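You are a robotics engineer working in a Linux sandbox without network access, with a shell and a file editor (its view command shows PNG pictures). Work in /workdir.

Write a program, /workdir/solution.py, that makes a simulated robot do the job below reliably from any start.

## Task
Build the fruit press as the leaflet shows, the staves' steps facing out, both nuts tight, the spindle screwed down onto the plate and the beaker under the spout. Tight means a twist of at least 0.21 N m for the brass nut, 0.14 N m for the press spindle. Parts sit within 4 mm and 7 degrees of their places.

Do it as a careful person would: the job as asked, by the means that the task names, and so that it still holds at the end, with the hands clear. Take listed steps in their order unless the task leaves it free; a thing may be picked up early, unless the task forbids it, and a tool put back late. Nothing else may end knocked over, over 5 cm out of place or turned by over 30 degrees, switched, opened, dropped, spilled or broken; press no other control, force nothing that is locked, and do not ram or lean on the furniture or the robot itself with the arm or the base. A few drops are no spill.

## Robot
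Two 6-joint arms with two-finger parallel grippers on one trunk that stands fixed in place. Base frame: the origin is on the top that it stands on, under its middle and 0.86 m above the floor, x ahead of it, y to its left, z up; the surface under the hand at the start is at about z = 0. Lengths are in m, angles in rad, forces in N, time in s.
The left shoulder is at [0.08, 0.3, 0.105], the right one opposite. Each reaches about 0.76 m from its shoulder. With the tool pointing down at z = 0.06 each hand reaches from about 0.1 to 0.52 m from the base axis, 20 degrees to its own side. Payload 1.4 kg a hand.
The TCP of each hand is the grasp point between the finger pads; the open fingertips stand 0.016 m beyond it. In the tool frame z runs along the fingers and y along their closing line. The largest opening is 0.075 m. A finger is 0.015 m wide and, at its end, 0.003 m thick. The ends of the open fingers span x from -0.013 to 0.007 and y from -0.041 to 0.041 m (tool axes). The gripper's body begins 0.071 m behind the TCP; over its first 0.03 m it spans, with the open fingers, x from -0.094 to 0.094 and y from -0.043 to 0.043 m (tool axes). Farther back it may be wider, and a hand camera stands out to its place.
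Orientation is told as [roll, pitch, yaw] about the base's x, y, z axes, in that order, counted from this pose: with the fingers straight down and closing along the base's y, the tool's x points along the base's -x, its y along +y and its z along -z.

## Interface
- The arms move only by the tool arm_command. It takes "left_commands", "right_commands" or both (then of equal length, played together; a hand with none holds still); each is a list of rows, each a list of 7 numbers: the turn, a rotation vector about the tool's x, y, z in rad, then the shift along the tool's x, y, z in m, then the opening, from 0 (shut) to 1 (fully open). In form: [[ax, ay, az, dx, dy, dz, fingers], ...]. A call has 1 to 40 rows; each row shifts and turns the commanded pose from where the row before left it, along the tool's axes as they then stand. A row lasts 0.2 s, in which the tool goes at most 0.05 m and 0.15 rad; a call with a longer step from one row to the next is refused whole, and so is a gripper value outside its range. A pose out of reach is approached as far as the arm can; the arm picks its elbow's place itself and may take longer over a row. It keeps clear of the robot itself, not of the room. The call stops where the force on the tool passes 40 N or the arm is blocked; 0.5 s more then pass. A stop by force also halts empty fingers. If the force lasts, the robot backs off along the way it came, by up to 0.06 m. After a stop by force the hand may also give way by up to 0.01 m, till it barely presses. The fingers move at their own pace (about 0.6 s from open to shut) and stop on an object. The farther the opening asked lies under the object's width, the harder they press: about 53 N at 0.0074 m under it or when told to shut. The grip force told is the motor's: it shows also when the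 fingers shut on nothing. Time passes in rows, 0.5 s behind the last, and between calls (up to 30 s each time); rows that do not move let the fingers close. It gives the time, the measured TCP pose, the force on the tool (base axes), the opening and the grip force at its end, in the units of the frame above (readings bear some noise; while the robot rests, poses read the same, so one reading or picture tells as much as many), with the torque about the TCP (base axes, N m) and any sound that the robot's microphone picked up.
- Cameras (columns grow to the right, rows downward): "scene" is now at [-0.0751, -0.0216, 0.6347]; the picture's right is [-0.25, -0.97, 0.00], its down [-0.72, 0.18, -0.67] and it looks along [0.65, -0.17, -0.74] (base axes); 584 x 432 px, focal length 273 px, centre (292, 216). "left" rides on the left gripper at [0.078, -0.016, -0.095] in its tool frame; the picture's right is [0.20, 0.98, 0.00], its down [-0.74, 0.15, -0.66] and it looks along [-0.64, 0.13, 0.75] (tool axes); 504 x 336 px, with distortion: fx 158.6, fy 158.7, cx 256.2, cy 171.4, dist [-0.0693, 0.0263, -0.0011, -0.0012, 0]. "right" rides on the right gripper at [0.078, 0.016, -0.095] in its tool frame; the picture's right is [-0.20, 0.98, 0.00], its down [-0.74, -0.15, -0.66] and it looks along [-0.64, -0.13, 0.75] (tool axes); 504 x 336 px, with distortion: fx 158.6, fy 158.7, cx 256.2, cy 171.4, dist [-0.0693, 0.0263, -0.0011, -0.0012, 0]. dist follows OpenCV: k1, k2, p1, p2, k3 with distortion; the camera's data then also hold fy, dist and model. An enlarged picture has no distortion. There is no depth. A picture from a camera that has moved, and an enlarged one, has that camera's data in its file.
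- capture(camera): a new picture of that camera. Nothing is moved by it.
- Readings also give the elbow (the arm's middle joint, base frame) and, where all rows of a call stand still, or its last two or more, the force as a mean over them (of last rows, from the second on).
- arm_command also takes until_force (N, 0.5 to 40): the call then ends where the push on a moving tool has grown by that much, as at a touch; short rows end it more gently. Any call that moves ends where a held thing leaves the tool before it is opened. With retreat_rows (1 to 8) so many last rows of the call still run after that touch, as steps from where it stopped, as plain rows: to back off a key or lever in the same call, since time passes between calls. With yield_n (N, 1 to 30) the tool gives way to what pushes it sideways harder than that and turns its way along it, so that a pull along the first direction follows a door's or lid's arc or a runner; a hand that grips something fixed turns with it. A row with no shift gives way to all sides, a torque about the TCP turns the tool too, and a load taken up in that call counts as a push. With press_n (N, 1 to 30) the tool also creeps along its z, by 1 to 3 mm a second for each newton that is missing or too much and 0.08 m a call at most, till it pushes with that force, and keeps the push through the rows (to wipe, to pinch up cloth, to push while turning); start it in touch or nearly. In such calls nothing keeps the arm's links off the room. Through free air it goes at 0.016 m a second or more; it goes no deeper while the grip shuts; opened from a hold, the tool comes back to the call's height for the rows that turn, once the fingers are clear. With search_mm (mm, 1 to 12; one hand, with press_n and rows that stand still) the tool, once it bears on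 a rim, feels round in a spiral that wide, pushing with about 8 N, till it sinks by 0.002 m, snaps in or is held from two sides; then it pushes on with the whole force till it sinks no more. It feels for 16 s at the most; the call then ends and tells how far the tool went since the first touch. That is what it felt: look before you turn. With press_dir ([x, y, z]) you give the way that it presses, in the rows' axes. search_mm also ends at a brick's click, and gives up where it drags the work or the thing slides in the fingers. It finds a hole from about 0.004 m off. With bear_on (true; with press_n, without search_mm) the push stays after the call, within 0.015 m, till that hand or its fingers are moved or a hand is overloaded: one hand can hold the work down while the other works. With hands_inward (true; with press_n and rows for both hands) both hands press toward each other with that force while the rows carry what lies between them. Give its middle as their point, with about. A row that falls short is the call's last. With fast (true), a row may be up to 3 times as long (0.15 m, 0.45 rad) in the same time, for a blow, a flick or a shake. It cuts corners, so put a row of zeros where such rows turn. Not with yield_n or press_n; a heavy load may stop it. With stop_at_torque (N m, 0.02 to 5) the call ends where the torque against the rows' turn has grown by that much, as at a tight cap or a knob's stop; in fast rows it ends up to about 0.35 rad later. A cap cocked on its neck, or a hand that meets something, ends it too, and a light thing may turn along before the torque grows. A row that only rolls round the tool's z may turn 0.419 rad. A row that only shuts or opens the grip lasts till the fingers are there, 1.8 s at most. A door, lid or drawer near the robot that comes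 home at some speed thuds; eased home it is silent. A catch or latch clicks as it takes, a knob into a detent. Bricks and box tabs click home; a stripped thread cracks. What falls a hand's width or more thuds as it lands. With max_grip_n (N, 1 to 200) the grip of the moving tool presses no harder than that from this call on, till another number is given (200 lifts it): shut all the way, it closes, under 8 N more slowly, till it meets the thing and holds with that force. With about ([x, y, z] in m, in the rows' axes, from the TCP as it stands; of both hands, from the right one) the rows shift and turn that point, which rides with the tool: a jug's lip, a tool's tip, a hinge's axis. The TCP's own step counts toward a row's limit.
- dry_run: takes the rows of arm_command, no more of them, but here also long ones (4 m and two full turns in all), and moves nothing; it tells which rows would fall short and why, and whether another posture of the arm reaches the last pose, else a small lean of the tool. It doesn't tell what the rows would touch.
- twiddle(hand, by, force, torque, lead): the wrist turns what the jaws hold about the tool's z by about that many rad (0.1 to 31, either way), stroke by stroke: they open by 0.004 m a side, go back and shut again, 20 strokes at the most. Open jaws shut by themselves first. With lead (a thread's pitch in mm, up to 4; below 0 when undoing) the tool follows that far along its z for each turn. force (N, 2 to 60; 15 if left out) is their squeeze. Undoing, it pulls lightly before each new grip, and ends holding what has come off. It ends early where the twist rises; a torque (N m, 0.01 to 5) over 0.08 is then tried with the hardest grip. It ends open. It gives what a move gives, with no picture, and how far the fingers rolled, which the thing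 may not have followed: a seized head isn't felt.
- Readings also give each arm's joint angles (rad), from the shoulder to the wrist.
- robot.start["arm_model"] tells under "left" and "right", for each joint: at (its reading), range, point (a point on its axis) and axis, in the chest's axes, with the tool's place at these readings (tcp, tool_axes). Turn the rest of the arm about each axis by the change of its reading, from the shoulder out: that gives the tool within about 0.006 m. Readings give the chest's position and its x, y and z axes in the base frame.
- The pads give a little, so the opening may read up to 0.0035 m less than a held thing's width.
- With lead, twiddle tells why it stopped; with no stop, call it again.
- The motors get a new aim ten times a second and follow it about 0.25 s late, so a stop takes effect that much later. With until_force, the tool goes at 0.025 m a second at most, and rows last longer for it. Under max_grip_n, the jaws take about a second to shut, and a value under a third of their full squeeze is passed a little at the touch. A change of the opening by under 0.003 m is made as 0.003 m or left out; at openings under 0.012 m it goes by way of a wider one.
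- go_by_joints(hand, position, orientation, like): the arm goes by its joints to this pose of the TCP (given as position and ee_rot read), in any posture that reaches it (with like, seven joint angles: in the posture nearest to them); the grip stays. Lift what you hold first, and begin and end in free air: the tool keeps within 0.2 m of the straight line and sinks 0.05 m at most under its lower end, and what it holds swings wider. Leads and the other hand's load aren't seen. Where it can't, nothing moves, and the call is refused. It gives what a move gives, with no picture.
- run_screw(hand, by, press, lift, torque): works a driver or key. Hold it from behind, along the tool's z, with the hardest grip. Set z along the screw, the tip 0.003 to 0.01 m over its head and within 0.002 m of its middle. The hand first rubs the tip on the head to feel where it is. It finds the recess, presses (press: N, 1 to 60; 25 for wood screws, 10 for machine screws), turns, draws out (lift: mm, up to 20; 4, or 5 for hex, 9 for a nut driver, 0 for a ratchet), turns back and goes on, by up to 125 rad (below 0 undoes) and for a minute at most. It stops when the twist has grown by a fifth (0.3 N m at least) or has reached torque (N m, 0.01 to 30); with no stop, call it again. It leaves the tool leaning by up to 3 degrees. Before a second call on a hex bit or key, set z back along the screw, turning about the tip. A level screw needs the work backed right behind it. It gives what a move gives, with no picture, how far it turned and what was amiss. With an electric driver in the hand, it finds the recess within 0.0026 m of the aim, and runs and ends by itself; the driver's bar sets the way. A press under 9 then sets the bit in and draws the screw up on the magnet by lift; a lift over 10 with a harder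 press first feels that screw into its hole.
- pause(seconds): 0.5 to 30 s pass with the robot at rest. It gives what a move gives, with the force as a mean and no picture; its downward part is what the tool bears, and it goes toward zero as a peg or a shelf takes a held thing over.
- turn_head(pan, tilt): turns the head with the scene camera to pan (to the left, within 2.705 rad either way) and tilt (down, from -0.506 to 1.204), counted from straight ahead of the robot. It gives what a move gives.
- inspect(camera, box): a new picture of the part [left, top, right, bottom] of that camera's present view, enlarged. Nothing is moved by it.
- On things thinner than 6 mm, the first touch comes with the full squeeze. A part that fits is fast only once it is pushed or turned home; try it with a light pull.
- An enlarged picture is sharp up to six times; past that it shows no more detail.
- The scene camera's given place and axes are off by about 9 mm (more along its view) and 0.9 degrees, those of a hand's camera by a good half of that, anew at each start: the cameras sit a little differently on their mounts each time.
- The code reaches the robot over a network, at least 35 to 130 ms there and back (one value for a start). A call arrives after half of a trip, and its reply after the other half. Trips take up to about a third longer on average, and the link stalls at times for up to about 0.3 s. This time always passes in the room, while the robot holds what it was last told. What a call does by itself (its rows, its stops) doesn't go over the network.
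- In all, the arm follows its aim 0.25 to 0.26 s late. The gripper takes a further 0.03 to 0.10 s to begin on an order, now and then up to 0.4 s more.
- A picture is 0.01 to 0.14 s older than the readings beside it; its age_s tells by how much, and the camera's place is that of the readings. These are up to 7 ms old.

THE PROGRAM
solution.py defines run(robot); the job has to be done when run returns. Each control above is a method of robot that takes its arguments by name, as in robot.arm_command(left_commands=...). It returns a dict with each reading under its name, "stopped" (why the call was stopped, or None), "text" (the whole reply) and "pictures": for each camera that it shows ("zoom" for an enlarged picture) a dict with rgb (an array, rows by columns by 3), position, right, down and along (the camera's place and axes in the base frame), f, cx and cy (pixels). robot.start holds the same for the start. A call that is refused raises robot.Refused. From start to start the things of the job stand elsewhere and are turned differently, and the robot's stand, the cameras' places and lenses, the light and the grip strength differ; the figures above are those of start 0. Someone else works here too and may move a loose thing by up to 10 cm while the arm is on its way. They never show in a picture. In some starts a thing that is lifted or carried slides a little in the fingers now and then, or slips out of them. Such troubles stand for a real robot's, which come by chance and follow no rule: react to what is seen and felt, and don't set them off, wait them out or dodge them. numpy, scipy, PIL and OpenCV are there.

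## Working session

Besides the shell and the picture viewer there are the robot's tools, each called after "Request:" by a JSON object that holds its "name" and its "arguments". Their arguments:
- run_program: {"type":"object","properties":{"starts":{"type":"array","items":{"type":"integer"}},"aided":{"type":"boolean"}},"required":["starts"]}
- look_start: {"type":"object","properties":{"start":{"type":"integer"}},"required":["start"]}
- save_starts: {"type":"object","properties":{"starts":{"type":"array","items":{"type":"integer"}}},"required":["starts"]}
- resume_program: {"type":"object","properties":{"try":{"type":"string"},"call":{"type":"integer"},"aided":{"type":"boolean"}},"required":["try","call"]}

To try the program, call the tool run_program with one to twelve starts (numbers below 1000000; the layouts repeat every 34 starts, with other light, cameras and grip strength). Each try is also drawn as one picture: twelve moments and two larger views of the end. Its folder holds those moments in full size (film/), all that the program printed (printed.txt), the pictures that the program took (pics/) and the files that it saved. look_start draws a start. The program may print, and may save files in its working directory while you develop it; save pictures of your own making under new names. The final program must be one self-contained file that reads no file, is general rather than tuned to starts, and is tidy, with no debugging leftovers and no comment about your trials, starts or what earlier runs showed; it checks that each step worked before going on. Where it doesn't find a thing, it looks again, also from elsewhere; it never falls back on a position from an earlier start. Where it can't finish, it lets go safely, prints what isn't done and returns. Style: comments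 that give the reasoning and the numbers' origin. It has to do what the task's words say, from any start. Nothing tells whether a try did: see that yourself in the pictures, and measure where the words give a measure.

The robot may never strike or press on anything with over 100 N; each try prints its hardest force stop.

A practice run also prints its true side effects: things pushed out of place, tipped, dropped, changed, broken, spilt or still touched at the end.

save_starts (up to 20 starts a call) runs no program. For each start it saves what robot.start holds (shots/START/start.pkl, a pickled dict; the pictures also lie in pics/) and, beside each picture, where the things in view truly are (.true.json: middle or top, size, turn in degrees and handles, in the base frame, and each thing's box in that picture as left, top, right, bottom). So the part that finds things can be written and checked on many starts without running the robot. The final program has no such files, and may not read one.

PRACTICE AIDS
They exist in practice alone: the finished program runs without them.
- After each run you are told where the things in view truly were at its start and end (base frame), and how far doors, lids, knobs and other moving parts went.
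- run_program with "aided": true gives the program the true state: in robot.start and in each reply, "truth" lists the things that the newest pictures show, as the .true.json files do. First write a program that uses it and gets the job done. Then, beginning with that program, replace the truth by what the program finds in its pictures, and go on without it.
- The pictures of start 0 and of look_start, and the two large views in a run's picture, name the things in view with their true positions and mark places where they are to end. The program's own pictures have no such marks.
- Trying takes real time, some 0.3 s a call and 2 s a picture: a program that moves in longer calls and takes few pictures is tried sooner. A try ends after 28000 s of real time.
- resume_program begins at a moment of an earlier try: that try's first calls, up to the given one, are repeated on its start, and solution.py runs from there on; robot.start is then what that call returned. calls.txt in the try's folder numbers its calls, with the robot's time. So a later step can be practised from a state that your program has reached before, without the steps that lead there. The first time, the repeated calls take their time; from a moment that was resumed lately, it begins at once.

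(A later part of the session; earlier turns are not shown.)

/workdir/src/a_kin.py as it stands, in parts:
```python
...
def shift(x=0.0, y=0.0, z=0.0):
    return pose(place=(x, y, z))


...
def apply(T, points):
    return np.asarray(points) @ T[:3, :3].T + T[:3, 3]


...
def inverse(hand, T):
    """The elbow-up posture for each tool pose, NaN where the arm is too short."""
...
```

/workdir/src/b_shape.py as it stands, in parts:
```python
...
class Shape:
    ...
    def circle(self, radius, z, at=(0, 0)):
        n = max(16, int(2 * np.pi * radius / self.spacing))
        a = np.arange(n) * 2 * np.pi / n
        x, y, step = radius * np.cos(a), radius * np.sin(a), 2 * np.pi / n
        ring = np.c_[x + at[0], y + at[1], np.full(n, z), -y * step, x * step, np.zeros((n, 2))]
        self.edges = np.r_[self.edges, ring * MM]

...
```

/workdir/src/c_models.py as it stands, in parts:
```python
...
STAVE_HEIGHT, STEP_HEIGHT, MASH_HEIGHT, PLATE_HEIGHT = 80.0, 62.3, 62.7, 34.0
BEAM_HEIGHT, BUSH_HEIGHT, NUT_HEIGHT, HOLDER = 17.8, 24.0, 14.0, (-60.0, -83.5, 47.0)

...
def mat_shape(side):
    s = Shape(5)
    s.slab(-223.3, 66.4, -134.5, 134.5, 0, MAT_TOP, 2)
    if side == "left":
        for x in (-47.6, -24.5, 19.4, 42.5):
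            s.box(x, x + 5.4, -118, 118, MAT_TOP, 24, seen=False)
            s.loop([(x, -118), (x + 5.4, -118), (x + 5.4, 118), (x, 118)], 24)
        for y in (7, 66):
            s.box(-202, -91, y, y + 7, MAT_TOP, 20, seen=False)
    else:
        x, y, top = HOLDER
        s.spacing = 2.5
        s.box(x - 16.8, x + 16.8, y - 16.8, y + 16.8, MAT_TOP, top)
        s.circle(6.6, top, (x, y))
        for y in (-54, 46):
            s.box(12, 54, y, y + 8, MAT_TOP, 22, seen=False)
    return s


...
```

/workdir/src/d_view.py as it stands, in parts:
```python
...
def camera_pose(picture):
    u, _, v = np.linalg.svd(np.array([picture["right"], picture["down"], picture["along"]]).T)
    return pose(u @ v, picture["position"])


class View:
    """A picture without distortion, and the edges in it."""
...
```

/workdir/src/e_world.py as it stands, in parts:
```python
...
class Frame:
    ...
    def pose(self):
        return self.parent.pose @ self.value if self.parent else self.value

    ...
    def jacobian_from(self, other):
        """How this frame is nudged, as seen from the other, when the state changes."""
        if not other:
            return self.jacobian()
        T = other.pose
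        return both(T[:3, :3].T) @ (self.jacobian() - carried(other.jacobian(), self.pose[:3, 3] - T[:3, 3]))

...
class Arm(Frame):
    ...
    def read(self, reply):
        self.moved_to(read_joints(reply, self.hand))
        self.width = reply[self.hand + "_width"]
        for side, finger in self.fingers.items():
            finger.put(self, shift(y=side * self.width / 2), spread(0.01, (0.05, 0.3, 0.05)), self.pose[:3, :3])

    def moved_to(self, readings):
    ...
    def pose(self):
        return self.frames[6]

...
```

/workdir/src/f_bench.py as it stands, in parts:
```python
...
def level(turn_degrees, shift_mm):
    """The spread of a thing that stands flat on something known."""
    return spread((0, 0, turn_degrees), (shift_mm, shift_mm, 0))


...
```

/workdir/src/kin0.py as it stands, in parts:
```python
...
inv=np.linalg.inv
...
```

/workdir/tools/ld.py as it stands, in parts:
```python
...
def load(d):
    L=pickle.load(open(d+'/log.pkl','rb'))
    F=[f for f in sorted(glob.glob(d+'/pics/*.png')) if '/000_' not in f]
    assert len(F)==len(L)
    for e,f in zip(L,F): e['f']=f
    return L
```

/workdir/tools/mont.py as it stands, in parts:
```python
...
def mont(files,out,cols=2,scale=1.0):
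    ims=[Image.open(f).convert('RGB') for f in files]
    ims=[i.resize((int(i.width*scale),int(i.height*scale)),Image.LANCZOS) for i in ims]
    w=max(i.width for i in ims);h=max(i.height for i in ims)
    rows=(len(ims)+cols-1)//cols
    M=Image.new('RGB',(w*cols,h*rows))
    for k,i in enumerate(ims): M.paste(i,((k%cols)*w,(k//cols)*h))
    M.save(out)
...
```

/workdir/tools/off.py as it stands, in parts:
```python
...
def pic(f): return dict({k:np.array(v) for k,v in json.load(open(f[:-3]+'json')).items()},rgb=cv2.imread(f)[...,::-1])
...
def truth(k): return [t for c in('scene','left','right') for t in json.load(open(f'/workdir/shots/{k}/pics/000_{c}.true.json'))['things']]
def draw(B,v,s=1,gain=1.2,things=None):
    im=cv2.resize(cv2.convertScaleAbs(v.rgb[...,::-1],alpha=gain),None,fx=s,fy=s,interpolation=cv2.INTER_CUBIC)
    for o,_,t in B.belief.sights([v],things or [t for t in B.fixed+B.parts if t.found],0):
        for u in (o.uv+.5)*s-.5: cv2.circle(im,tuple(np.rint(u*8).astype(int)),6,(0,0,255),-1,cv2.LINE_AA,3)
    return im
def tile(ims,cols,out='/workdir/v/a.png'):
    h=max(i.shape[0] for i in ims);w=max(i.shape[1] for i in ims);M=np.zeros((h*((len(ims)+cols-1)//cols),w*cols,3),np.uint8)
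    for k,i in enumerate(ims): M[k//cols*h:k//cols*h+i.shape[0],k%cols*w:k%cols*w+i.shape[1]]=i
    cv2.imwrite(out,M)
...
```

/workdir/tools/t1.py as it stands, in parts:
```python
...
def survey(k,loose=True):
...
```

```bash
cd /workdir; cat src/f_bench.py tools/off.py tools/t1.py tools/watchdog.py; cat exp/e4.py
```

```text
# ---------------------------------------------------------------- finding the things

# The ways in which a part can rest: which of its directions points down, and after how many
# degrees about the upright it looks the same again (0: always). The spindle leans on knob and tip.
UPRIGHT = (0, 0, -1)
RESTS = {"stave": [(UPRIGHT, 360), ((1, 0, 0), 360), ((-1, 0, 0), 360), ((0, 1, 0), 360), ((0, -1, 0), 360)],
         "hoop": [(UPRIGHT, 180)],
         "sieve": [(UPRIGHT, 0), ((1, 0, 0), 360)],
         "plate": [(UPRIGHT, 0), ((0.67, 0, 0.74), 360)],
         "beam": [(UPRIGHT, 180), ((1, 0, 0), 360)],
         "nut": [(UPRIGHT, 0), ((1, 0, 0), 180)],
         "spindle": [((0.84, 0.485, -0.243), 360), ((0, 0, 1), 60)],
         "beaker": [(UPRIGHT, 0), ((1, 0, 0), 360)]}
# An outline that lies on its thing has an edge under 0.5 to 0.9 of its length, a misplaced one under 0.3.
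SEEN = 0.4
LEANS = np.array([(0, 0)] + [polar(np.tan(a * DEG), d) for a in (4, 8, 12, 16, 21, 27) for d in range(0, 360, 20)])


def level(turn_degrees, shift_mm):
    """The spread of a thing that stands flat on something known."""
    return spread((0, 0, turn_degrees), (shift_mm, shift_mm, 0))


def resting(down):
    """The turn that makes this direction of a part point down."""
    down = unit(np.array(down, float))
    return pose(turn(unit(np.cross(down, -UP) + [1e-9, 0, 0]) * np.arccos(-down[2])))


class Bench:
    """The things on the bench and the cameras that see them."""

    def __init__(self, robot):
        self.robot, self.belief = robot, Belief()
        belief = self.belief
        self.arms = {hand: Arm(belief, hand, robot.start) for hand in SIDE}
        self.head = Frame(belief, None, camera_pose(robot.start["pictures"]["scene"]), np.zeros(6))
        self.cameras = {"scene": self.head, **{hand: arm.camera for hand, arm in self.arms.items()}}
        self.stand = Thing(belief, "stand", stand_shape())
        self.mats = [Thing(belief, "mat", mat_shape(side), 2.5) for side in SIDE]
        stave, nut = stave_shape(), nut_shape()
        self.staves = [Thing(belief, "stave", stave) for _ in range(10)]
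        self.nuts = [Thing(belief, "nut", nut, 1.3) for _ in range(2)]
        self.hoop, self.sieve = Thing(belief, "hoop", hoop_shape()), Thing(belief, "sieve", sieve_shape())
        self.plate, self.beam = Thing(belief, "plate", plate_shape()), Thing(belief, "beam", beam_shape())
        self.spindle = Thing(belief, "spindle", spindle_shape(), 1.5)
        self.beaker = Thing(belief, "beaker", beaker_shape())
        self.parts = [*self.staves, self.hoop, self.sieve, self.plate, self.beam, self.beaker, self.spindle, *self.nuts]
        self.fixed = [self.stand, *self.mats]

    def heights(self, without):
        """A map of the highest solid over each square of 2 mm, from x = 0 and y = -0.8 m on."""
        top = np.zeros((800, 400), np.float32)
        layers = [(apply(thing.pose, solid.corners), solid) for thing in self.fixed + self.parts
                  if thing.found and thing is not without and not isinstance(thing.parent, Arm)
                  for solid in thing.shape.solids]
        for corners, solid in sorted(layers, key=lambda layer: layer[0][:, 2].max()):
            outline = cv2.convexHull(np.rint((corners[:, :2] + [0, 0.8]) / (2 * MM)).astype(np.int32))
            cv2.drawContours(top, [outline], 0, float(corners[:, 2].max()), 2 if solid.bore > 0.02 else -1)
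        return lambda p: top[np.rint(p[..., 1] / (2 * MM) + 400).astype(int).clip(0, 799),
                             np.rint(p[..., 0] / (2 * MM)).astype(int).clip(0, 399)]

    @staticmethod
    def settled(thing, poses, height_at):
        """The poses let down onto what is under them, leaning so that their middle lies lowest."""
        middle = thing.shape.middle()
        low = thing.shape.edges[thing.shape.edges[:, 6] == 0, :3] - middle
        low = low[np.argsort(low @ poses[0, 2, :3], kind="stable")[:len(low) // 4]]
        low = low[::1 + len(low) // 30] @ np.swapaxes(poses[:, :3, :3], 1, 2)
        centres = poses[:, :3, :] @ np.r_[middle, 1]
        ground = height_at(low + centres[:, None])
        needed = ((ground - low[..., 2])[..., None] - low[..., :2] @ LEANS.T).max(1)
        lean = LEANS[(needed + 0.002 * norm(LEANS, axis=1)).argmin(1)] * (np.ptp(ground, axis=1) > MM)[:, None]
        centres[:, 2] = needed.min(1)
        return pose(turn(np.c_[lean[:, 1], -lean[:, 0], 0 * lean[:, 0]]) @ poses[:, :3, :3], centres) @ shift(*-middle)

    def candidates(self, thing, views, rests, low, high, step, height_at, yaws=None):
        """The poses between low and high at which the views show most of the thing's outline."""
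        middle, radius = thing.shape.middle(), thing.shape.radius()
        grid = np.mgrid[low[0]:high[0]:step, low[1]:high[1]:step, 0:1].reshape(3, -1).T
        grid[:, 2] = height_at(grid)
        scored = []
        for down, period in rests:
            lying = resting(down) @ shift(*-middle)
            places = grid - UP * apply(lying, thing.shape.edges[:, :3])[:, 2].min()
            count = int(period * DEG * radius / (2 * step)) + 1
            for view in views:
                back = inv(view.camera.pose)
                here = places[view.holds(apply(back, places))]
                for yaw in (np.arange(count) * period * DEG / count if yaws is None else yaws) if len(here) else ():
                    turned = rot_z(yaw) @ lying
                    central = back @ shift(*here.mean(0)) @ turned
                    outline = Outline(view, thing.shape, central, [(thing.shape, central)], 0, whole=True)
                    poses = pose(central[:3, :3], apply(back, here + turned[:3, 3]))
                    poses = poses[np.argsort(-outline.scores(poses, 0.7 * step, 17))[:len(poses) // 12 + 5]]
                    score = outline.scores(poses, 0.7 * step)
                    scored += [(score[i], view.camera.pose @ poses[i]) for i in np.argsort(-score)[:40]]
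        best = []
        for _, T in sorted(scored, key=lambda pair: -pair[0])[:600]:
            if len(best) < 8 and all(abs(apply(T, thing.shape.corners()) - apply(B, thing.shape.corners())).max()
                                     > 0.6 * radius for B in best):
                best.append(T)
        return best

    def best_fit(self, thing, views, guesses, faith=1.0):
        """Keep the guess, a pose with its spread, that fits best; gives how well."""
        before, best = self.belief.saved(), (0.0, self.belief.saved())
        for T, sigma in guesses:
            thing.put(None, T, sigma)
            support, length = self.belief.fit(views, [thing], faith).get(thing, (0, 0))
            if support * length / (length + 5) > best[0] and self.has_room(thing):
                best = support * length / (length + 5), self.belief.saved()
            self.belief.restore(before)
        thing.found = best[0] > SEEN
        self.belief.restore(best[1] if thing.found else before)
        return best[0]

    def has_room(self, thing):
        """False where it would lie inside another thing, or is that thing itself."""
        points = apply(thing.pose, thing.shape.edges[:, :3] * 0.9 + 0.1 * thing.shape.middle())
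        others = [(other.shape, other.pose) for other in self.fixed + self.parts if other.found and other is not thing]
        return np.mean(clearance(np.c_[points, 0 * points[:, 0]][:, None], others, MM) < -0.4 * MM) < 0.45

    def search(self, thing, views, low, high, rests):
        """Find a loose part anywhere between the corners low and high."""
        thing.found = False
        height_at, rng = self.heights(thing), self.belief.rng
        step, middle = np.clip(thing.shape.radius() / 10, 3 * MM, 5 * MM), thing.shape.middle()
        guesses = []
        for T in self.candidates(thing, views, rests, low, high, step, height_at):
            T = T @ shift(*middle)
            view = max(views, key=lambda v: -norm(v.pixels((inv(v.camera.pose) @ T)[:3, 3]) - v.size / 2))
            back = inv(view.camera.pose)
            for sigma, slack in ((spread((0, 0, 6), 5), 2 * MM), (spread((0, 0, 2), 1.5), MM)):
                level = nudged(T, rng.normal(size=(250, 6)) * sigma)
                poses = back @ self.settled(thing, level @ shift(*-middle), height_at)
                score = Outline(view, thing.shape, poses[0], [(thing.shape, poses[0])], 0, whole=True).scores(poses, slack)
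                T = level[score.argmax()]
            rest = view.camera.pose @ poses[score.argmax()]
            flat = abs(rest[2, :3] - T[2, :3]).max() < 0.01
            guesses.append((score.max(), rest, spread((2, 2, 4), (3, 3, 1)) if flat else spread(5, 3)))
        guesses.sort(key=lambda guess: -guess[0])
        return self.best_fit(thing, views, [guess[1:] for guess in guesses[:3] if guess[0] > 0.7 * guesses[0][0]])

    def find_stand(self, view):
        guesses = self.candidates(self.stand, [view], [(UPRIGHT, 0)], (0.2, -0.35), (0.6, 0.35), 7 * MM,
                                  lambda p: 0, np.arange(-30, 31, 5) * DEG)
        return self.best_fit(self.stand, [view], [(T, level(4, 30)) for T in guesses[:3]], 0.005) > SEEN

    def find_mats(self, views):
        """The mats lie side by side with the stand between them; the staves stand between rails."""
        stand, (left, right), fit = self.stand, self.mats, self.belief.fit
        fit(views, [stand], 0.02)
        left.put(stand, shift(0.05, 0.272), spread((0, 0, 2), (25, 6, 0)), stand.pose[:3, :3])
        left.hand_to(None)
        for i, stave in enumerate(self.staves):
            stave.put(left, shift((i // 5 - 0.5) * 0.067, (2 - i % 5) * 0.052, MAT_TOP * MM), level(1, 0.6))
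        for faith in (0.001, 0.02):
            fit(views, [left, *self.staves], faith)
        right.put(left, shift(0, -0.545), level(0.3, 2))
        fit(views, [right], 0.02)
        support = fit(views, self.fixed + self.staves)
        return support


import sys,glob,json,pickle,time,types
for f in sorted(glob.glob('/workdir/src/[a-z]_*.py')): exec(compile(open(f).read(),f,'exec'))
np.set_printoptions(precision=1,suppress=True,linewidth=200)
def pic(f): return dict({k:np.array(v) for k,v in json.load(open(f[:-3]+'json')).items()},rgb=cv2.imread(f)[...,::-1])
def start(k): return types.SimpleNamespace(start=pickle.load(open(f'/workdir/shots/{k}/start.pkl','rb')))
def truth(k): return [t for c in('scene','left','right') for t in json.load(open(f'/workdir/shots/{k}/pics/000_{c}.true.json'))['things']]
def draw(B,v,s=1,gain=1.2,things=None):
    im=cv2.resize(cv2.convertScaleAbs(v.rgb[...,::-1],alpha=gain),None,fx=s,fy=s,interpolation=cv2.INTER_CUBIC)
    for o,_,t in B.belief.sights([v],things or [t for t in B.fixed+B.parts if t.found],0):
        for u in (o.uv+.5)*s-.5: cv2.circle(im,tuple(np.rint(u*8).astype(int)),6,(0,0,255),-1,cv2.LINE_AA,3)
    return im
def tile(ims,cols,out='/workdir/v/a.png'):
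    h=max(i.shape[0] for i in ims);w=max(i.shape[1] for i in ims);M=np.zeros((h*((len(ims)+cols-1)//cols),w*cols,3),np.uint8)
    for k,i in enumerate(ims): M[k//cols*h:k//cols*h+i.shape[0],k%cols*w:k%cols*w+i.shape[1]]=i
    cv2.imwrite(out,M)
def rect(V,F,lim,s,grid=10):
    x,y=np.meshgrid(np.arange(lim[0],lim[1],1/s),np.arange(lim[3],lim[2],-1/s));o=0
    for v in V:
        X=apply(inv(v.camera.pose)@F,np.stack([x,y,0*x],-1)*MM);uv=v.pixels(X).astype('f4');o=np.where(v.holds(X,1)[...,None],cv2.remap(v.rgb,uv[...,0],uv[...,1],cv2.INTER_CUBIC),o)
    o=o[...,::-1].clip(0,255).astype('u1');g=o.copy()
    for a in range(-1000,1000,grid):
        c=(255,255,0) if a%(5*grid) else (0,0,255);u,w=int((a-lim[0])*s),int((lim[3]-a)*s);cv2.line(g,(u,0),(u,9999),c);cv2.line(g,(0,w),(9999,w),c)
        if a%(grid*(1 if grid*s>=30 else 5))==0:
            for im in(o,g): cv2.putText(im,str(a),(u-8,10),0,.33,(0,255,255));cv2.putText(im,str(a),(0,w+3),0,.33,(0,255,255))
    return cv2.addWeighted(o,.75,g,.25,0)
from off import *
RUN={4:'004',10:'004',14:'004'}
def survey(k,loose=True):
    d=f"/workdir/runs/{RUN.get(k,'006')}_start{k}";F=[f for f in sorted(glob.glob(d+'/pics/*.png')) if '/000_' not in f][:17 if k in RUN else 13]
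    B=Bench(start(k));P=[pic(f) for f in F];C=camera_pose(P[0]);B.head.put(None,C,spread(1.2,(8,8,14)),C[:3,:3]);V=[View(p,B.head) for p in P];t0=time.time()
    for a in B.arms.values(): a.moved_to(np.array([-.9,-.2,1.7,1.2,np.pi/2,0]))
    ok=B.find_stand(V[0]);t1=time.time()
    f=lambda r:' '.join('%s %.2f'%(t.name,s[0]) for t,s in r.items())
    if ok:
        r=B.find_mats(V[1:]);print(k,f(r).replace('stave ',''),gap(C,B.head.pose)*[57,57,57,1e3,1e3,1e3],'t %.1f %.1f'%(t1-t0,time.time()-t1))
        o=''
        for t in [B.hoop,B.beam,B.sieve,B.plate,B.beaker,B.spindle,*B.nuts]*loose:
            t0=time.time();c=B.mats[t not in(B.hoop,B.beaker)].corners();s=B.search(t,V[1:],c.min(0)-.1,c.max(0)+.05,RESTS[t.name][:1]);o+=' %s %.2f/%d(%.0fs)'%(t.name,s,lean_of(t.pose)/DEG,time.time()-t0)
        print('  ',o)
    else: print(k,'no furniture',B.stand.found)
    return B,V,d
if __name__=='__main__':
    ims=[]
    for k in map(int,sys.argv[1:]):
        B,V,d=survey(k);ims.append(draw(B,V[0],2)[220:760,100:1040])
    tile(ims,2)


# ---- practice only: ends a try that stalls or overruns
import threading as _th, ctypes as _ct, time as _tm, traceback as _tb, os as _os
class Overdue(BaseException): pass
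class _Robot:
    def __init__(s,r): s._r=r;s.calls=0;s.beat=_tm.time();s.last=None
    def __getattr__(s,n):
        a=getattr(s._r,n)
        if n in('start','Refused'): return a
        def f(**k):
            s.beat=_tm.time()+200
            try: r=a(**k)
            finally: s.beat=_tm.time()
            s.calls+=1;s.last=r
            return r
        return f
_run=run
def run(robot):
    R=_Robot(robot);t0=_tm.time();me=_th.get_ident();done=_th.Event()
    def dog():
        n=0
        while not done.wait(2):
            if _tm.time()-t0>LIMIT or _tm.time()-R.beat>STALL:
                n+=1
                if n%8==1: _ct.pythonapi.PyThreadState_SetAsyncExc(_ct.c_ulong(me),_ct.py_object(Overdue))
                if n>60: _os._exit(1)
    _th.Thread(target=dog,daemon=True).start()
    try: _run(R)
    except Overdue: print('WATCHDOG',round(_tm.time()-t0),_tb.format_exc()[-400:])
    except Exception: print('CRASH',_tb.format_exc()[-500:])
    finally: done.set()
def run(robot):
    np.set_printoptions(precision=4,suppress=True,linewidth=200)
    r=robot.start;rng=np.random.default_rng(1)
    st=[o for o in r['truth'] if o['name']=='press stand'][0];c=np.array(st['centre'])+[.04,0,0]
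    KP=np.array([[0,0,.016],[0,.04,.016],[0,-.04,.016]]+[[x,y,z] for x in(-.1,.1) for y in(-.05,.05) for z in(-.071,-.12)]).T
    def safe(h,q):
        if margin(q)<.03: return False
        T=fk(h,q);P=T[:3,:3]@KP+T[:3,3:]
        if P[2].min()<.098 or P[0].max()>.52 or (P[1]*SIDE[h]).min()<-.12: return False
        if ((P[0]>.46)&(abs(P[1]-c[1])<.22)).any(): return False
        d=np.hypot(P[0]-c[0],P[1]-c[1])
        return not ((d<.16)&(P[2]<.26)).any()
    log=[];Q={h:ik(h,reading(r,h)) for h in SIDE};n=[0]
    def go(h,q,g=1):
        for k in range(1,200):
            R=rows_of([fk(h,Q[h]+(q-Q[h])*i/k) for i in range(k+1)],g);A=np.array(R)
            if np.linalg.norm(A[:,:3],axis=1).max()<.145 and np.linalg.norm(A[:,3:6],axis=1).max()<.045: break
        R.append([0]*6+[g])
        for i in range(0,len(R),40): r=robot.arm_command(**{h+'_commands':R[i:i+40]})
        Q[h]=q
        return r
    def pic(r,cam,box=None,tag=''):
        p=(robot.capture(camera=cam)['pictures'][cam] if box is None else robot.inspect(camera=cam,box=box)['pictures']['zoom'])
        n[0]+=1
        log.append(dict(n=n[0],cam=cam,box=box,tag=tag,p={k:v for k,v in p.items() if k!='rgb'},r={k:v for k,v in r.items() if k not in('pictures','truth')},Q=dict(Q)))
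    park=np.array([-.9,-.2,1.7,1.2,np.pi/2,0])
    for h in SIDE: go(h,np.array([Q[h][0],-.2,1.7,1.2,np.pi/2,0]));r=go(h,park)
    r=robot.turn_head(pan=0,tilt=.95)
    pic(r,'scene')
    for y in range(110,300,80):
        for x in range(50,420,112): pic(r,'scene',[x,y,x+146,y+108])
    for h in SIDE:
        home=np.array([0,-.2,1.7,1.2,np.pi/2,0]);go(h,home)
        k=0
        while k<12:
            q=rng.uniform([-.3,-.6,.6,0,.7,-2],[1.2,1.,2.2,1.5,2.45,2])
            if not safe(h,q): continue
            T=fk(h,q);cp=T[:3,:3]@[.078,0,-.095]+T[:3,3];al=T[:3,:3]@[-.5,0,.86]
            if al[2]>-.4: continue
            hit=cp-al*cp[2]/al[2]
            if not(.15<hit[0]<.6 and abs(hit[1]-c[1])<.4): continue
            if not all(safe(h,Q[h]+(q-Q[h])*t) and safe(h,home+(q-home)*t) for t in np.linspace(0,1,15)): continue
            r=go(h,q,[1,.5,.2,0][k%4]);r=robot.pause(seconds=.5);k+=1
            pic(r,h,[0,0,504,336])
            pic(r,h,[130,0,380,165])
            pic(r,h,[130,125,380,291],'fingers')
        go(h,home);go(h,park)
    pickle.dump(log,open('log.pkl','wb'))

    steps=[]
    def both(d):
        r=robot.arm_command(**{h+'_commands':rows_of([fk(h,Q[h]),fk(h,Q[h]+d)],1) for h in SIDE})
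        for h in SIDE: Q[h]=Q[h]+d
        steps.append((dict(Q),{k:v for k,v in r.items() if k not in('pictures','truth')}))
    for q in([-.9,.3,1.2,1.1,1.3,.4],[-.9,-.3,1.8,1.3,1.9,-.8]):
        for h in SIDE: go(h,np.array(q))
        for d in [0,0]+[.004]*8+[-.004]*10+[.002]*16+[-.03,.03,-.03,.06,-.06,0]: both(d*np.array([1,1,-1,1,1,1]))
    pickle.dump(steps,open('steps.pkl','wb'))
```

View /workdir/start0/pics/000_scene.png

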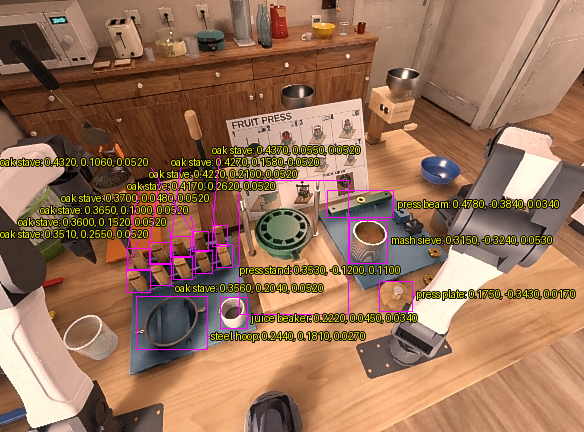

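```bash
cd /workdir; python -c "
import json
d=json.load(open('shots/0/pics/000_scene.true.json'))
print(d.keys())
for t in d['things']:
    if 'stave' not in t['name']: print(t)
print([t for t in d['things'] if 'stave' in t['name']][0])
"; ls runs/005_start10/pics | grep png | wc -l; ls runs/006_start3; cat tools/ld.py tools/mont.py; cat tools/feas.py | head -80
```

```text
dict_keys(['time_s', 'things'])
{'name': 'press stand', 'centre': [0.353, -0.12, 0.11], 'size': [0.224, 0.255, 0.219], 'yaw': -84.0, 'tilt': 0, 'foot_top_z': [0.0, 0.219], 'box': [239, 180, 348, 314]}
{'name': 'steel hoop', 'centre': [0.244, 0.181, 0.027], 'size': [0.15, 0.114, 0.014], 'yaw': -85.0, 'tilt': 0, 'foot_top_z': [0.02, 0.034], 'box': [136, 296, 207, 349]}
{'name': 'mash sieve', 'centre': [0.315, -0.324, 0.053], 'size': [0.083, 0.083, 0.082], 'yaw': -135.0, 'tilt': 0, 'foot_top_z': [0.012, 0.094], 'box': [349, 220, 387, 263]}
{'name': 'press plate', 'centre': [0.175, -0.343, 0.017], 'size': [0.075, 0.075, 0.034], 'yaw': -109.0, 'tilt': 0, 'foot_top_z': [0.0, 0.034], 'box': [379, 281, 412, 311]}
{'name': 'press beam', 'centre': [0.478, -0.384, 0.034], 'size': [0.216, 0.028, 0.024], 'yaw': -85.0, 'tilt': 0, 'foot_top_z': [0.022, 0.046], 'box': [327, 190, 393, 217]}
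{'name': 'juice beaker', 'centre': [0.222, 0.045, 0.034], 'size': [0.054, 0.054, 0.044], 'yaw': -50.0, 'tilt': 0, 'foot_top_z': [0.012, 0.056], 'box': [220, 297, 247, 328]}
{'name': 'oak stave', 'centre': [0.351, 0.255, 0.052], 'size': [0.024, 0.015, 0.08], 'yaw': -85.0, 'tilt': 0, 'foot_top_z': [0.012, 0.092], 'box': [126, 269, 150, 292]}
181
calls.txt
film
film.png
log.pkl
pics
printed.txt
solution.py
steps.pkl
import pickle,glob,sys,numpy as np,cv2
sys.path.insert(0,'/workdir/src')
from mont import mont
def load(d):
    L=pickle.load(open(d+'/log.pkl','rb'))
    F=[f for f in sorted(glob.glob(d+'/pics/*.png')) if '/000_' not in f]
    assert len(F)==len(L)
    for e,f in zip(L,F): e['f']=f
    return L
import sys
from PIL import Image
def mont(files,out,cols=2,scale=1.0):
    ims=[Image.open(f).convert('RGB') for f in files]
    ims=[i.resize((int(i.width*scale),int(i.height*scale)),Image.LANCZOS) for i in ims]
    w=max(i.width for i in ims);h=max(i.height for i in ims)
    rows=(len(ims)+cols-1)//cols
    M=Image.new('RGB',(w*cols,h*rows))
    for k,i in enumerate(ims): M.paste(i,((k%cols)*w,(k//cols)*h))
    M.save(out)
if __name__=='__main__':
    mont(sys.argv[4:],sys.argv[1],int(sys.argv[2]),float(sys.argv[3]))
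import json,time,sys
for f in('a_kin','b_shape','c_models'): exec(open(f'/workdir/src/{f}.py').read())
np.set_printoptions(precision=3,suppress=True,linewidth=200)
SH=dict(stand=stand_shape(),left=mat_shape('left'),right=mat_shape('right'),leaflet=leaflet_shape(),stave=stave_shape(),hoop=hoop_shape(),sieve=sieve_shape(),plate=plate_shape(),beam=beam_shape(),nut=nut_shape(),spindle=spindle_shape(),beaker=beaker_shape(),sur=surroundings_shape(),trunk=trunk_shape())
def layout(k):
    th=json.load(open(f'/workdir/shots/{k}/pics/000_scene.true.json'))['things'];T={t['name'].split()[1]:t for t in th}
    for c in('left','right'):
        for t in json.load(open(f'/workdir/shots/{k}/pics/000_{c}.true.json'))['things']:
            T.setdefault(t['name'].split()[1],t)
            if all(t['centre']!=u['centre'] for u in th): th.append(t)
    sv=np.array([t['centre'] for t in th if t['name']=='oak stave']);assert len(sv)==10
    L=shift(*sv.mean(0)[:2])@rot_z((T['stave']['yaw']+90)*DEG)
    O=dict(left=L,right=L@shift(0,-.553),leaflet=L@shift(.082,-.411),sur=L,trunk=np.eye(4),stand=shift(*T['stand']['centre'][:2])@rot_z((T['stand']['yaw']+90)*DEG)@shift(.0425),hoop=L@shift(-.1465,.04,.02),beam=L@shift(.033,-.548,.022))
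    for n in('sieve','plate','beaker'):
        if n in T: O[n]=shift(*T[n]['centre'][:2],T[n]['foot_top_z'][0])
    for i in range(10): O['stave%d'%i]=L@shift((i//5-.5)*.067,(2-i%5)*.052,.012)
    return O
obs=lambda O,skip=():[(SH[n.rstrip('0123456789')],T) for n,T in O.items() if not n.startswith(tuple(skip))]
def grasp(p,heading,tilt): return shift(*np.array(p)*MM)@rot_z(heading*DEG)@rot_y(-tilt*DEG)@FINGERS_DOWN
def ok(hand,T,width,ob,lifts=(0,),need=0.0003):
    good=np.ones(len(T),bool)
    for l in lifts:
        q=inverse(hand,shift(z=l)@T);good&=(joint_room(q)>.06)&(abs(q[:,4]-np.pi/2)<1.3)
        if good.any():
            F=links(hand,q[good]);good[good]=clearance(np.concatenate([moved_balls(F[6],hand_balls(hand,width)),arm_balls(F)],1),ob,.004)>need
    return good
S=lambda g:''.join('#' if a else '.' for a in g)
if __name__=='__main__':
  tl=np.arange(-10,81,5)
  G=np.array([grasp((3.05,0,71),h,t)@shift(z=-.010) for h in(90,-90) for t in tl])
  for k in map(int,sys.argv[1:]):
    O=layout(k);t0=time.time();print('layout',k,O['stand'][:2,3],round(yaw_of(O['stand'])/DEG))
    for i in (0,2,4,5,7,9): g=ok('left',O['stave%d'%i]@G,.022,obs(O,['stave%d'%i]),(0,.02));g2=ok('left',O['stave%d'%i]@G,.022,obs(O,['stave']),(0,.02));g3=ok('right',O['stave%d'%i]@G,.022,obs(O,['stave']),(0,.02));print('pick',i,S(g[:19]),S(g[19:]),'|',S(g2[:19]),S(g2[19:]),'|',S(g3[:19]),S(g3[19:]))
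    for s in range(10):
        ob=obs(O,['stave'])+[(SH['stave'],O['stand']@slot_pose(j)) for j in range(10) if j!=s];P=O['stand']@slot_pose(s)@G
        g=ok('left',P,.016,ob,(0,.022));g2=ok('left',P,.016,obs(O,['stave']),(0,.022));g3=ok('right',P,.016,obs(O,['stave']),(0,.022));print('slot',s,S(g[:19]),S(g[19:]),'|',S(g2[:19]),S(g2[19:]),'|',S(g3[:19]),S(g3[19:]))
    print(time.time()-t0,len(hand_balls('left',0)))
```

```bash
cd /workdir/tools; python -c "
from ld import *
L=load('/workdir/runs/006_start3')
print([(i,e['cam'],e['tag']) for i,e in enumerate(L)][12:30])
mont([L[i]['f'] for i in (13,15,18,21,24,25)],'/workdir/v/a.png',3,1.0)
L=load('/workdir/runs/005_start10')
print([(i,e['cam'],e.get('tag')) for i,e in enumerate(L)][::6])
"
```

```text
[(12, 'scene', ''), (13, 'left', ''), (14, 'left', ''), (15, 'left', 'fingers'), (16, 'left', ''), (17, 'left', ''), (18, 'left', 'fingers'), (19, 'left', ''), (20, 'left', ''), (21, 'left', 'fingers'), (22, 'left', ''), (23, 'left', ''), (24, 'left', 'fingers'), (25, 'left', ''), (26, 'left', ''), (27, 'left', 'fingers'), (28, 'left', ''), (29, 'left', '')]
[(0, 'scene', ''), (6, 'scene', ''), (12, 'scene', ''), (18, 'left', ''), (24, 'left', ''), (30, 'left', ''), (36, 'left', ''), (42, 'left', ''), (48, 'left', ''), (54, 'left', ''), (60, 'left', ''), (66, 'left', ''), (72, 'right', ''), (78, 'right', ''), (84, 'right', ''), (90, 'right', ''), (96, 'right', ''), (102, 'right', ''), (108, 'right', ''), (114, 'right', ''), (120, 'right', ''), (126, 'right', ''), (132, 'left', 'ownz'), (138, 'right', 'other'), (144, 'right', 'otherz'), (150, 'scene', 'hand'), (156, 'left', 'own'), (162, 'left', 'ownz'), (168, 'right', 'other'), (174, 'right', 'otherz')]
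```

View /workdir/v/a.png

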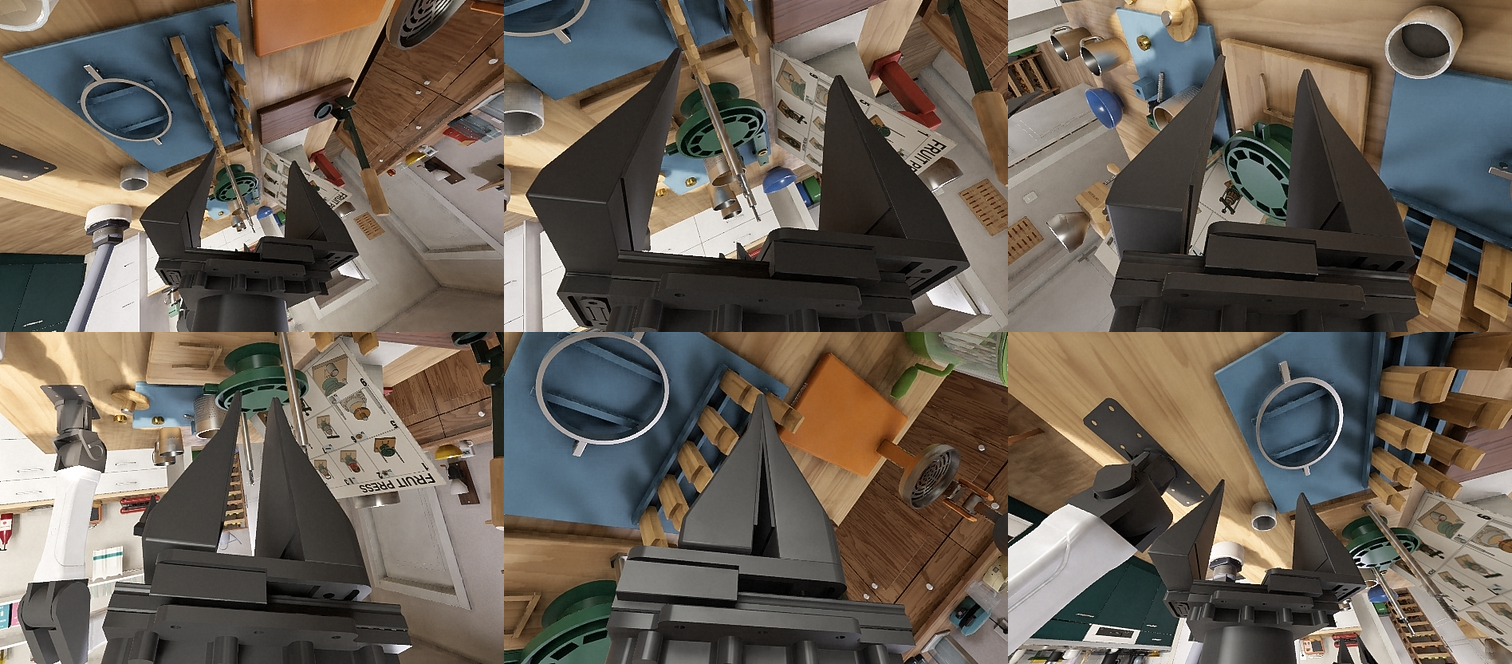

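```bash
cd /workdir; python - <<'E'
import re
p='src/c_models.py';s=open(p).read()
s=s.replace("(-60.0, -83.5, 47.0)","(-58.5, -85.0, 47.0)").replace("s.circle(6.6, top","s.circle(6.9, top")
open(p,'w').write(s)
p='src/f_bench.py';s=open(p).read()
s=s.replace("""        right.put(left, shift(0, -0.545), level(0.3, 2))
        fit(views, [right], 0.02)
""","""        right.put(left, shift(0, -0.544), level(0.3, 6))
        for faith in (0.001, 0.02):
            fit(views, [right], faith)
""")
open(p,'w').write(s)
E
cat > tools/t3.py <<'E'
from t1 import *
from ld import load
k=int(sys.argv[1])
B,V,d=survey(k,False);L=load(d)
print('right mat',(inv(B.mats[0].pose)@B.mats[1].pose)[:3,3]*1e3)
import itertools
things=B.fixed+B.staves
for (cam,t),g in itertools.groupby([e for e in L if e['cam']!='scene' and e['box'] is not None and e.get('tag')!='fingers'],lambda e:(e['cam'],e['r']['time'])):
    g=list(g);a=B.arms[cam]
    for x in B.arms.values(): x.read(g[0]['r'])
    P=[pic(e['f']) for e in g];a.moved_to(inverse(cam,camera_pose(P[0])@inv(a.mount)))
    W=[View(p,a.camera) for p in P];T0=inv(B.stand.pose)@a.pose;t0=time.time()
    r=B.belief.fit(W,things);T1=inv(B.stand.pose)@a.pose
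    J=a.jacobian_from(B.stand);sd=np.sqrt(np.diag(J@B.belief.P@J.T))
    tot=sum(s*l for s,l in r.values())/max(1,sum(l for s,l in r.values()))
    print(cam,'%.2f len %4d stand %.2f'%(tot,sum(l for s,l in r.values()),r.get(B.stand,[0])[0]),gap(T0,T1)*[57,57,57,1e3,1e3,1e3],sd*[57,57,57,1e3,1e3,1e3],'%.1fs'%(time.time()-t0))
for a in B.arms.values(): print(a.value[:6]/DEG,a.value[6:12]/DEG*10,gap(a.mount,a.camera.value)*[57,57,57,1e3,1e3,1e3])
print(B.stand.pose[:3,3]*1e3,(B.stand.pose@shift(-.0425))[:3,3]*1e3,[t['centre'] for t in truth(k) if 'stand' in t['name']][0],'right mat',(inv(B.mats[0].pose)@B.mats[1].pose)[:3,3]*1e3)
E
cd tools; export OMP_NUM_THREADS=1; timeout 300 python t3.py 3; timeout 300 python t3.py 5
```

```text
3 mat 0.62 0.57 stand 0.81 0.63 0.67 0.68 0.66 0.70 0.72 0.75 0.73 0.79 mat 0.26 [-0.1 -0.7  0.2  2.6 -0.1 -8.2] t 0.6 1.9
   
right mat [   7.  -542.9   -0. ]
left 0.63 len 1437 stand 0.49 [-0.5  1.8 -1.1 -2.1  6.5 -6.2] [0.6 0.6 0.7 4.1 3.9 3.6] 0.6s
left 0.56 len  438 stand 0.64 [ 0.1  0.9 -0.8 -4.1 -4.4  1.4] [0.2 0.4 0.5 2.2 2.5 2.8] 0.4s
left 0.64 len 1380 stand 0.54 [-0.1  0.2 -0.2  2.3 -4.9 -4.5] [0.2 0.3 0.5 1.4 1.8 1.8] 0.6s
left 0.76 len  501 stand 0.74 [-0.2 -0.3  0.4  1.3 -2.4 -2.9] [0.2 0.3 0.5 1.  0.6 0.7] 0.2s
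left 0.66 len 1049 stand 0.55 [ 0.2 -0.3  0.1  2.8 -0.  -0.1] [0.1 0.1 0.6 0.6 0.5 0.7] 0.3s
left 0.71 len 1892 stand 0.76 [-0.4 -0.3 -0.1  2.1  0.7  2.1] [0.2 0.3 0.5 0.4 0.5 0.6] 0.3s
left 0.64 len 1077 stand 0.72 [-0.2 -0.2 -0.1  0.1 -0.3  0.7] [0.1 0.3 0.5 0.4 0.5 0.6] 0.3s
left 0.70 len 1217 stand 0.84 [ 0.2 -0.3  0.1  0.7  0.8  0.7] [0.2 0.2 0.5 0.5 0.3 0.6] 0.3s
left 0.58 len  401 stand 0.66 [ 0.2 -0.  -0.1 -0.5  0.4 -1.2] [0.1 0.5 0.3 0.5 0.5 0.6] 0.3s
left 0.67 len  364 stand 0.65 [ 0.1 -0.3  0.4  0.9  0.1 -0.2] [0.1 0.1 0.6 0.4 0.5 0.5] 0.2s
left 0.54 len 1142 stand 0.53 [-0.3 -0.3 -0.1  1.4 -1.   1.6] [0.2 0.3 0.5 0.6 0.4 0.4] 0.5s
left 0.50 len  723 stand 0.71 [ 0.2 -0.2 -0.2  0.1 -0.3 -0.8] [0.1 0.5 0.4 0.6 0.4 0.6] 0.3s
right 0.48 len 1003 stand 0.56 [ 0.   0.3 -3.6 -9.7 -4.9 -2.7] [0.6 0.7 0.7 3.8 3.5 3.5] 0.4s
right 0.38 len  454 stand 0.44 [ 0.5  0.3  0.7 -3.8  7.   1.5] [0.4 0.4 0.5 1.1 1.8 2.6] 0.4s
right 0.55 len  418 stand 0.44 [-0.1 -0.5  0.3  2.4  1.1 -1.3] [0.2 0.2 0.6 1.  1.  1.9] 0.2s
right 0.61 len 1250 stand 0.70 [-0.9  0.1 -0.2 -0.5 -1.2 -0.6] [0.4 0.3 0.4 0.9 1.  1.4] 0.4s
right 0.61 len 1329 stand 0.65 [ 0.3 -0.3  0.   0.4  0.4  0.8] [0.1 0.3 0.5 0.6 0.8 1.1] 0.4s
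right 0.53 len 1292 stand 0.62 [ 0.2  0.1  0.1 -0.1  0.7 -0.8] [0.2 0.3 0.5 0.7 0.9 0.7] 0.4s
right 0.45 len  412 stand 0.27 [ 0.2 -0.3  0.6  1.8  2.2 -0. ] [0.1 0.1 0.6 0.7 0.5 0.9] 0.2s
right 0.38 len  319 stand 0.00 [-0.  -0.4  0.1  1.5 -0.3  1.6] [0.2 0.2 0.6 0.7 0.5 0.8] 0.2s
right 0.45 len  315 stand 0.00 [ 0.2 -0.3  0.   1.3  1.1  0. ] [0.1 0.2 0.6 0.5 0.6 0.6] 0.1s
right 0.55 len  917 stand 0.68 [-0.1 -0.2 -0.4  0.5 -1.4  0.9] [0.3 0.1 0.5 0.4 0.6 0.5] 0.2s
right 0.43 len  182 stand 0.84 [ 0.4 -0.   0.   0.1  0.8  0.3] [0.1 0.3 0.5 0.6 0.4 0.5] 0.2s
right 0.49 len  817 stand 0.57 [-0.   0.3  0.1 -1.3  0.2 -0.4] [0.2 0.3 0.5 0.6 0.4 0.5] 0.4s
[-1.9 -0.6  1.8  2.2 -1.7 -1.8] [ 0.   0.3 -0.   7.6  3.3  0. ] [-0.   0.6  0.1  9.4 -3.1 -8.5]
[ 1.3 -0.7  1.1 -0.6  0.1  3.1] [ 0.  -0.1  0.5  6.6  6.2  0. ] [ 0.4  0.2  0.6 -2.3 -2.7  1.8]
[373.7 -55.1  -3. ] [331.3 -52.4  -3. ] [0.339, -0.06, 0.11] right mat [   6.8 -543.6   -0. ]
5 mat 0.63 0.65 0.63 stand 0.80 0.65 0.70 0.79 0.76 0.55 0.70 0.79 0.73 mat 0.48 [-0.3 -0.8  0.1  2.5  0.  -8.4] t 0.6 1.8
   
right mat [   0.5 -543.9    0. ]
left 0.54 len 1472 stand 0.59 [-0.4  0.9  1.2 -3.2 -0.8 -0.6] [0.6 0.7 0.7 3.9 4.1 3.7] 0.5s
left 0.41 len 1234 stand 0.38 [ 0.3  0.4  0.1 -0.8  0.7 -0.5] [0.2 0.3 0.5 1.9 1.6 3. ] 0.5s
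left 0.43 len  354 stand 0.40 [ 0.4 -0.1 -0.1  0.7  3.1 -1.1] [0.2 0.4 0.5 0.9 0.9 1.1] 0.3s
left 0.41 len 1199 stand 0.40 [ 0.2  0.   0.1 -0.3 -0.4 -1.5] [0.4 0.2 0.5 0.9 0.5 0.8] 0.3s
left 0.43 len 1675 stand 0.36 [-0.1 -0.2 -0.1 -0.5 -1.3 -1. ] [0.2 0.3 0.5 0.8 0.5 0.7] 0.4s
left 0.45 len 1421 stand 0.47 [ 0.3  0.   0.   0.4  0.5 -0.7] [0.4 0.1 0.5 0.7 0.4 0.6] 0.4s
left 0.45 len 1323 stand 0.40 [-0.1 -0.2 -0.1  1.5 -1.   0. ] [0.1 0.1 0.6 0.6 0.5 0.7] 0.4s
left 0.44 len 2057 stand 0.46 [-0.3 -0.2 -0.2  0.3 -0.6  1.2] [0.1 0.3 0.5 0.4 0.5 0.6] 0.4s
left 0.47 len  799 stand 0.50 [ 0.1  0.   0.1 -0.5  0.5  0.5] [0.1 0.2 0.6 0.4 0.5 0.6] 0.3s
left 0.43 len 1096 stand 0.42 [-0.2 -0.2 -0.1  0.3 -0.7  0.6] [0.1 0.3 0.5 0.4 0.5 0.6] 0.5s
left 0.44 len 1338 stand 0.61 [-0.1 -0.2  0.2  0.9 -0.1  0.8] [0.2 0.2 0.5 0.5 0.3 0.6] 0.3s
left 0.43 len 1342 stand 0.36 [ 0.2 -0.1  0.1  1.5  0.5 -0.1] [0.2 0.3 0.5 0.5 0.3 0.5] 0.3s
right 0.42 len  262 stand 0.75 [  0.3   2.9  -0.8   4.6  -1.2 -16.8] [0.7 0.7 0.7 4.1 3.2 3.4] 0.2s
right 0.45 len  686 stand 0.52 [  1.3   1.1   0.5 -10.    2.8   0.6] [0.6 0.4 0.5 2.4 2.4 1.7] 0.4s
right 0.29 len  479 stand 0.37 [ 0.  -0.7  0.1  4.7 -1.6  0.1] [0.2 0.3 0.6 1.  1.  1.4] 0.3s
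right 0.42 len 1496 stand 0.41 [ 0.4 -0.1 -0.9 -4.1  5.9  9.5] [0.3 0.3 0.5 0.9 0.8 0.8] 0.7s
right 0.40 len  438 stand 0.29 [ 0.   0.7 -0.4 -3.  -1.   1.2] [0.2 0.2 0.6 0.9 0.6 0.9] 0.2s
right 0.37 len 1026 stand 0.48 [ 0.1  0.4  0.2 -1.1  0.9 -1.2] [0.3 0.3 0.5 0.8 0.7 0.8] 0.5s
right 0.30 len  513 stand 0.37 [ 0.2 -0.4  0.1  0.9  0.8  2. ] [0.2 0.2 0.6 0.8 0.6 0.9] 0.3s
right 0.48 len  993 stand 0.53 [ 0.6 -0.8 -0.3  4.6  1.7  1.9] [0.2 0.1 0.6 0.5 0.6 0.8] 0.2s
right 0.46 len  627 stand 0.49 [ 0.5  0.2  0.  -0.8  1.3 -1. ] [0.2 0.2 0.6 0.7 0.5 0.7] 0.3s
right 0.22 len  295 stand 0.30 [-0.1  0.1  0.1 -0.4 -0.2  0.1] [0.1 0.1 0.6 0.6 0.4 0.8] 0.2s
right 0.48 len  484 stand 0.54 [ 0.4 -0.6  0.2  0.1  1.4  1.2] [0.1 0.3 0.5 0.5 0.5 0.6] 0.2s
right 0.48 len 1165 stand 0.55 [ 0.1  0.6 -0.2  1.4  1.5 -1. ] [0.1 0.2 0.6 0.4 0.6 0.5] 0.4s
[ 1.7 -0.9  1.1  0.7  0.   1.3] [0.  0.7 0.4 2.5 6.8 0. ] [ 0.3  0.1 -0.1  1.8 -1.8 -2.9]
[-2.6 -2.2  4.1  2.6 -0.5  1.5] [ 0.  -0.7 -0.1  7.1 -0.9  0. ] [ 0.  -0.3  0.1  0.3 -9.2  4.7]
[ 396.6 -120.2   -3. ] [ 354.3 -124.6   -3. ] [0.373, -0.115, 0.11] right mat [   0.4 -543.7    0. ]
```

```bash
cd /workdir; python - <<'E'
p='src/f_bench.py';s=open(p).read()
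s=s.replace("places = grid - UP * apply(lying, thing.shape.edges[:, :3])[:, 2].min()","places = grid - UP * min(apply(lying, solid.corners)[:, 2].min() for solid in thing.shape.solids)")
open(p,'w').write(s)
p='tools/t3.py';s=open(p).read()
s=s.replace("    J=a.jac","    IM.extend(draw(B,w,2,1,things) for w in W[1:])\n    J=a.jac").replace("import itertools","import itertools;IM=[]")
s+="tile([IM[int(i)] for i in sys.argv[2:]],2) if sys.argv[2:] else 0\n"
open(p,'w').write(s)
E
cd tools; export OMP_NUM_THREADS=1; timeout 300 python t3.py 3 | tail -4; timeout 300 python t3.py 5 7 9 15 19| tail -16
```

```text
right 0.49 len  818 stand 0.57 [-0.   0.2  0.  -1.   0.2 -0.3] [0.2 0.3 0.5 0.6 0.4 0.6] 0.4s
[-2.1 -0.6  1.3  2.7 -1.7 -2. ] [0.  0.  0.2 4.9 1.8 0. ] [-0.   0.5 -0.1  9.  -3.5 -9.4]
[ 1.6 -0.4  0.2 -0.   0.2  3.1] [ 0.  -0.4  0.7  5.3  5.7  0. ] [ 0.4  0.2  0.6 -2.4 -2.5  1.8]
[373.6 -53.9   0. ] [331.2 -51.2   0. ] [0.339, -0.06, 0.11] right mat [   7.4 -543.4   -0. ]
left 0.44 len 1344 stand 0.36 [ 0.2 -0.1  0.1  1.1  0.7 -0.3] [0.2 0.3 0.5 0.5 0.3 0.5] 0.3s
right 0.42 len  264 stand 0.69 [  0.3   2.7  -0.9   3.6  -1.1 -14.8] [0.7 0.7 0.7 4.1 3.2 3.4] 0.2s
right 0.23 len  549 stand 0.23 [  0.8   2.4  -0.7  -0.3  -1.  -10.7] [0.6 0.4 0.6 2.4 2.5 1.7] 0.4s
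right 0.29 len  470 stand 0.37 [-0.3 -0.3 -1.   4.7 -3.4  0.5] [0.3 0.3 0.6 1.  1.  1.5] 0.3s
right 0.12 len 1434 stand 0.12 [ 0.2 -0.1  0.1  0.7  0.9  0.3] [0.3 0.3 0.5 1.  0.9 1. ] 0.5s
right 0.15 len  411 stand 0.15 [-0.1 -0.2  0.1  0.5 -0.6  0.2] [0.2 0.2 0.6 0.9 0.7 1. ] 0.2s
right 0.15 len  872 stand 0.14 [-0.2  0.4 -0.3 -0.7 -0.8 -1.6] [0.3 0.3 0.5 1.  0.7 0.9] 0.4s
right 0.22 len  480 stand 0.30 [-0.   0.8 -0.  -1.9 -0.7 -2.5] [0.2 0.2 0.6 0.9 0.6 0.9] 0.4s
right 0.18 len  866 stand 0.18 [ 0.7 -0.4  0.3  1.1  3.2 -0.3] [0.2 0.1 0.6 0.6 0.6 0.9] 0.2s
right 0.17 len  558 stand 0.27 [ 0.   0.   0.1 -0.1 -0.6  0.7] [0.2 0.2 0.6 0.8 0.5 0.8] 0.2s
right 0.22 len  270 stand 0.25 [ 0.  -0.1  0.5  0.7  0.4 -0.1] [0.1 0.1 0.6 0.6 0.4 0.9] 0.2s
right 0.17 len  526 stand 0.14 [ 0.1 -0.  -0.2 -0.6  0.2 -0.4] [0.1 0.3 0.5 0.5 0.5 0.7] 0.2s
right 0.12 len  977 stand 0.12 [ 0.1 -0.2 -0.3  0.9  0.9  1.1] [0.1 0.2 0.6 0.4 0.6 0.7] 0.3s
[ 0.5 -0.5  0.1  1.3  0.1  1.4] [0.  0.4 0.6 3.1 6.4 0. ] [ 0.4  0.1 -0.1  1.8 -1.8 -2.5]
[-0.8  3.5  2.2 -1.7  0.5  2. ] [0.  0.4 0.3 7.5 7.8 0. ] [ 0.2 -0.   0.1 -1.   4.1 -2. ]
[ 407.  -112.7   -0. ] [ 364.8 -118.2   -0. ] [0.373, -0.115, 0.11] right mat [   0.6 -543.9   -0. ]
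```

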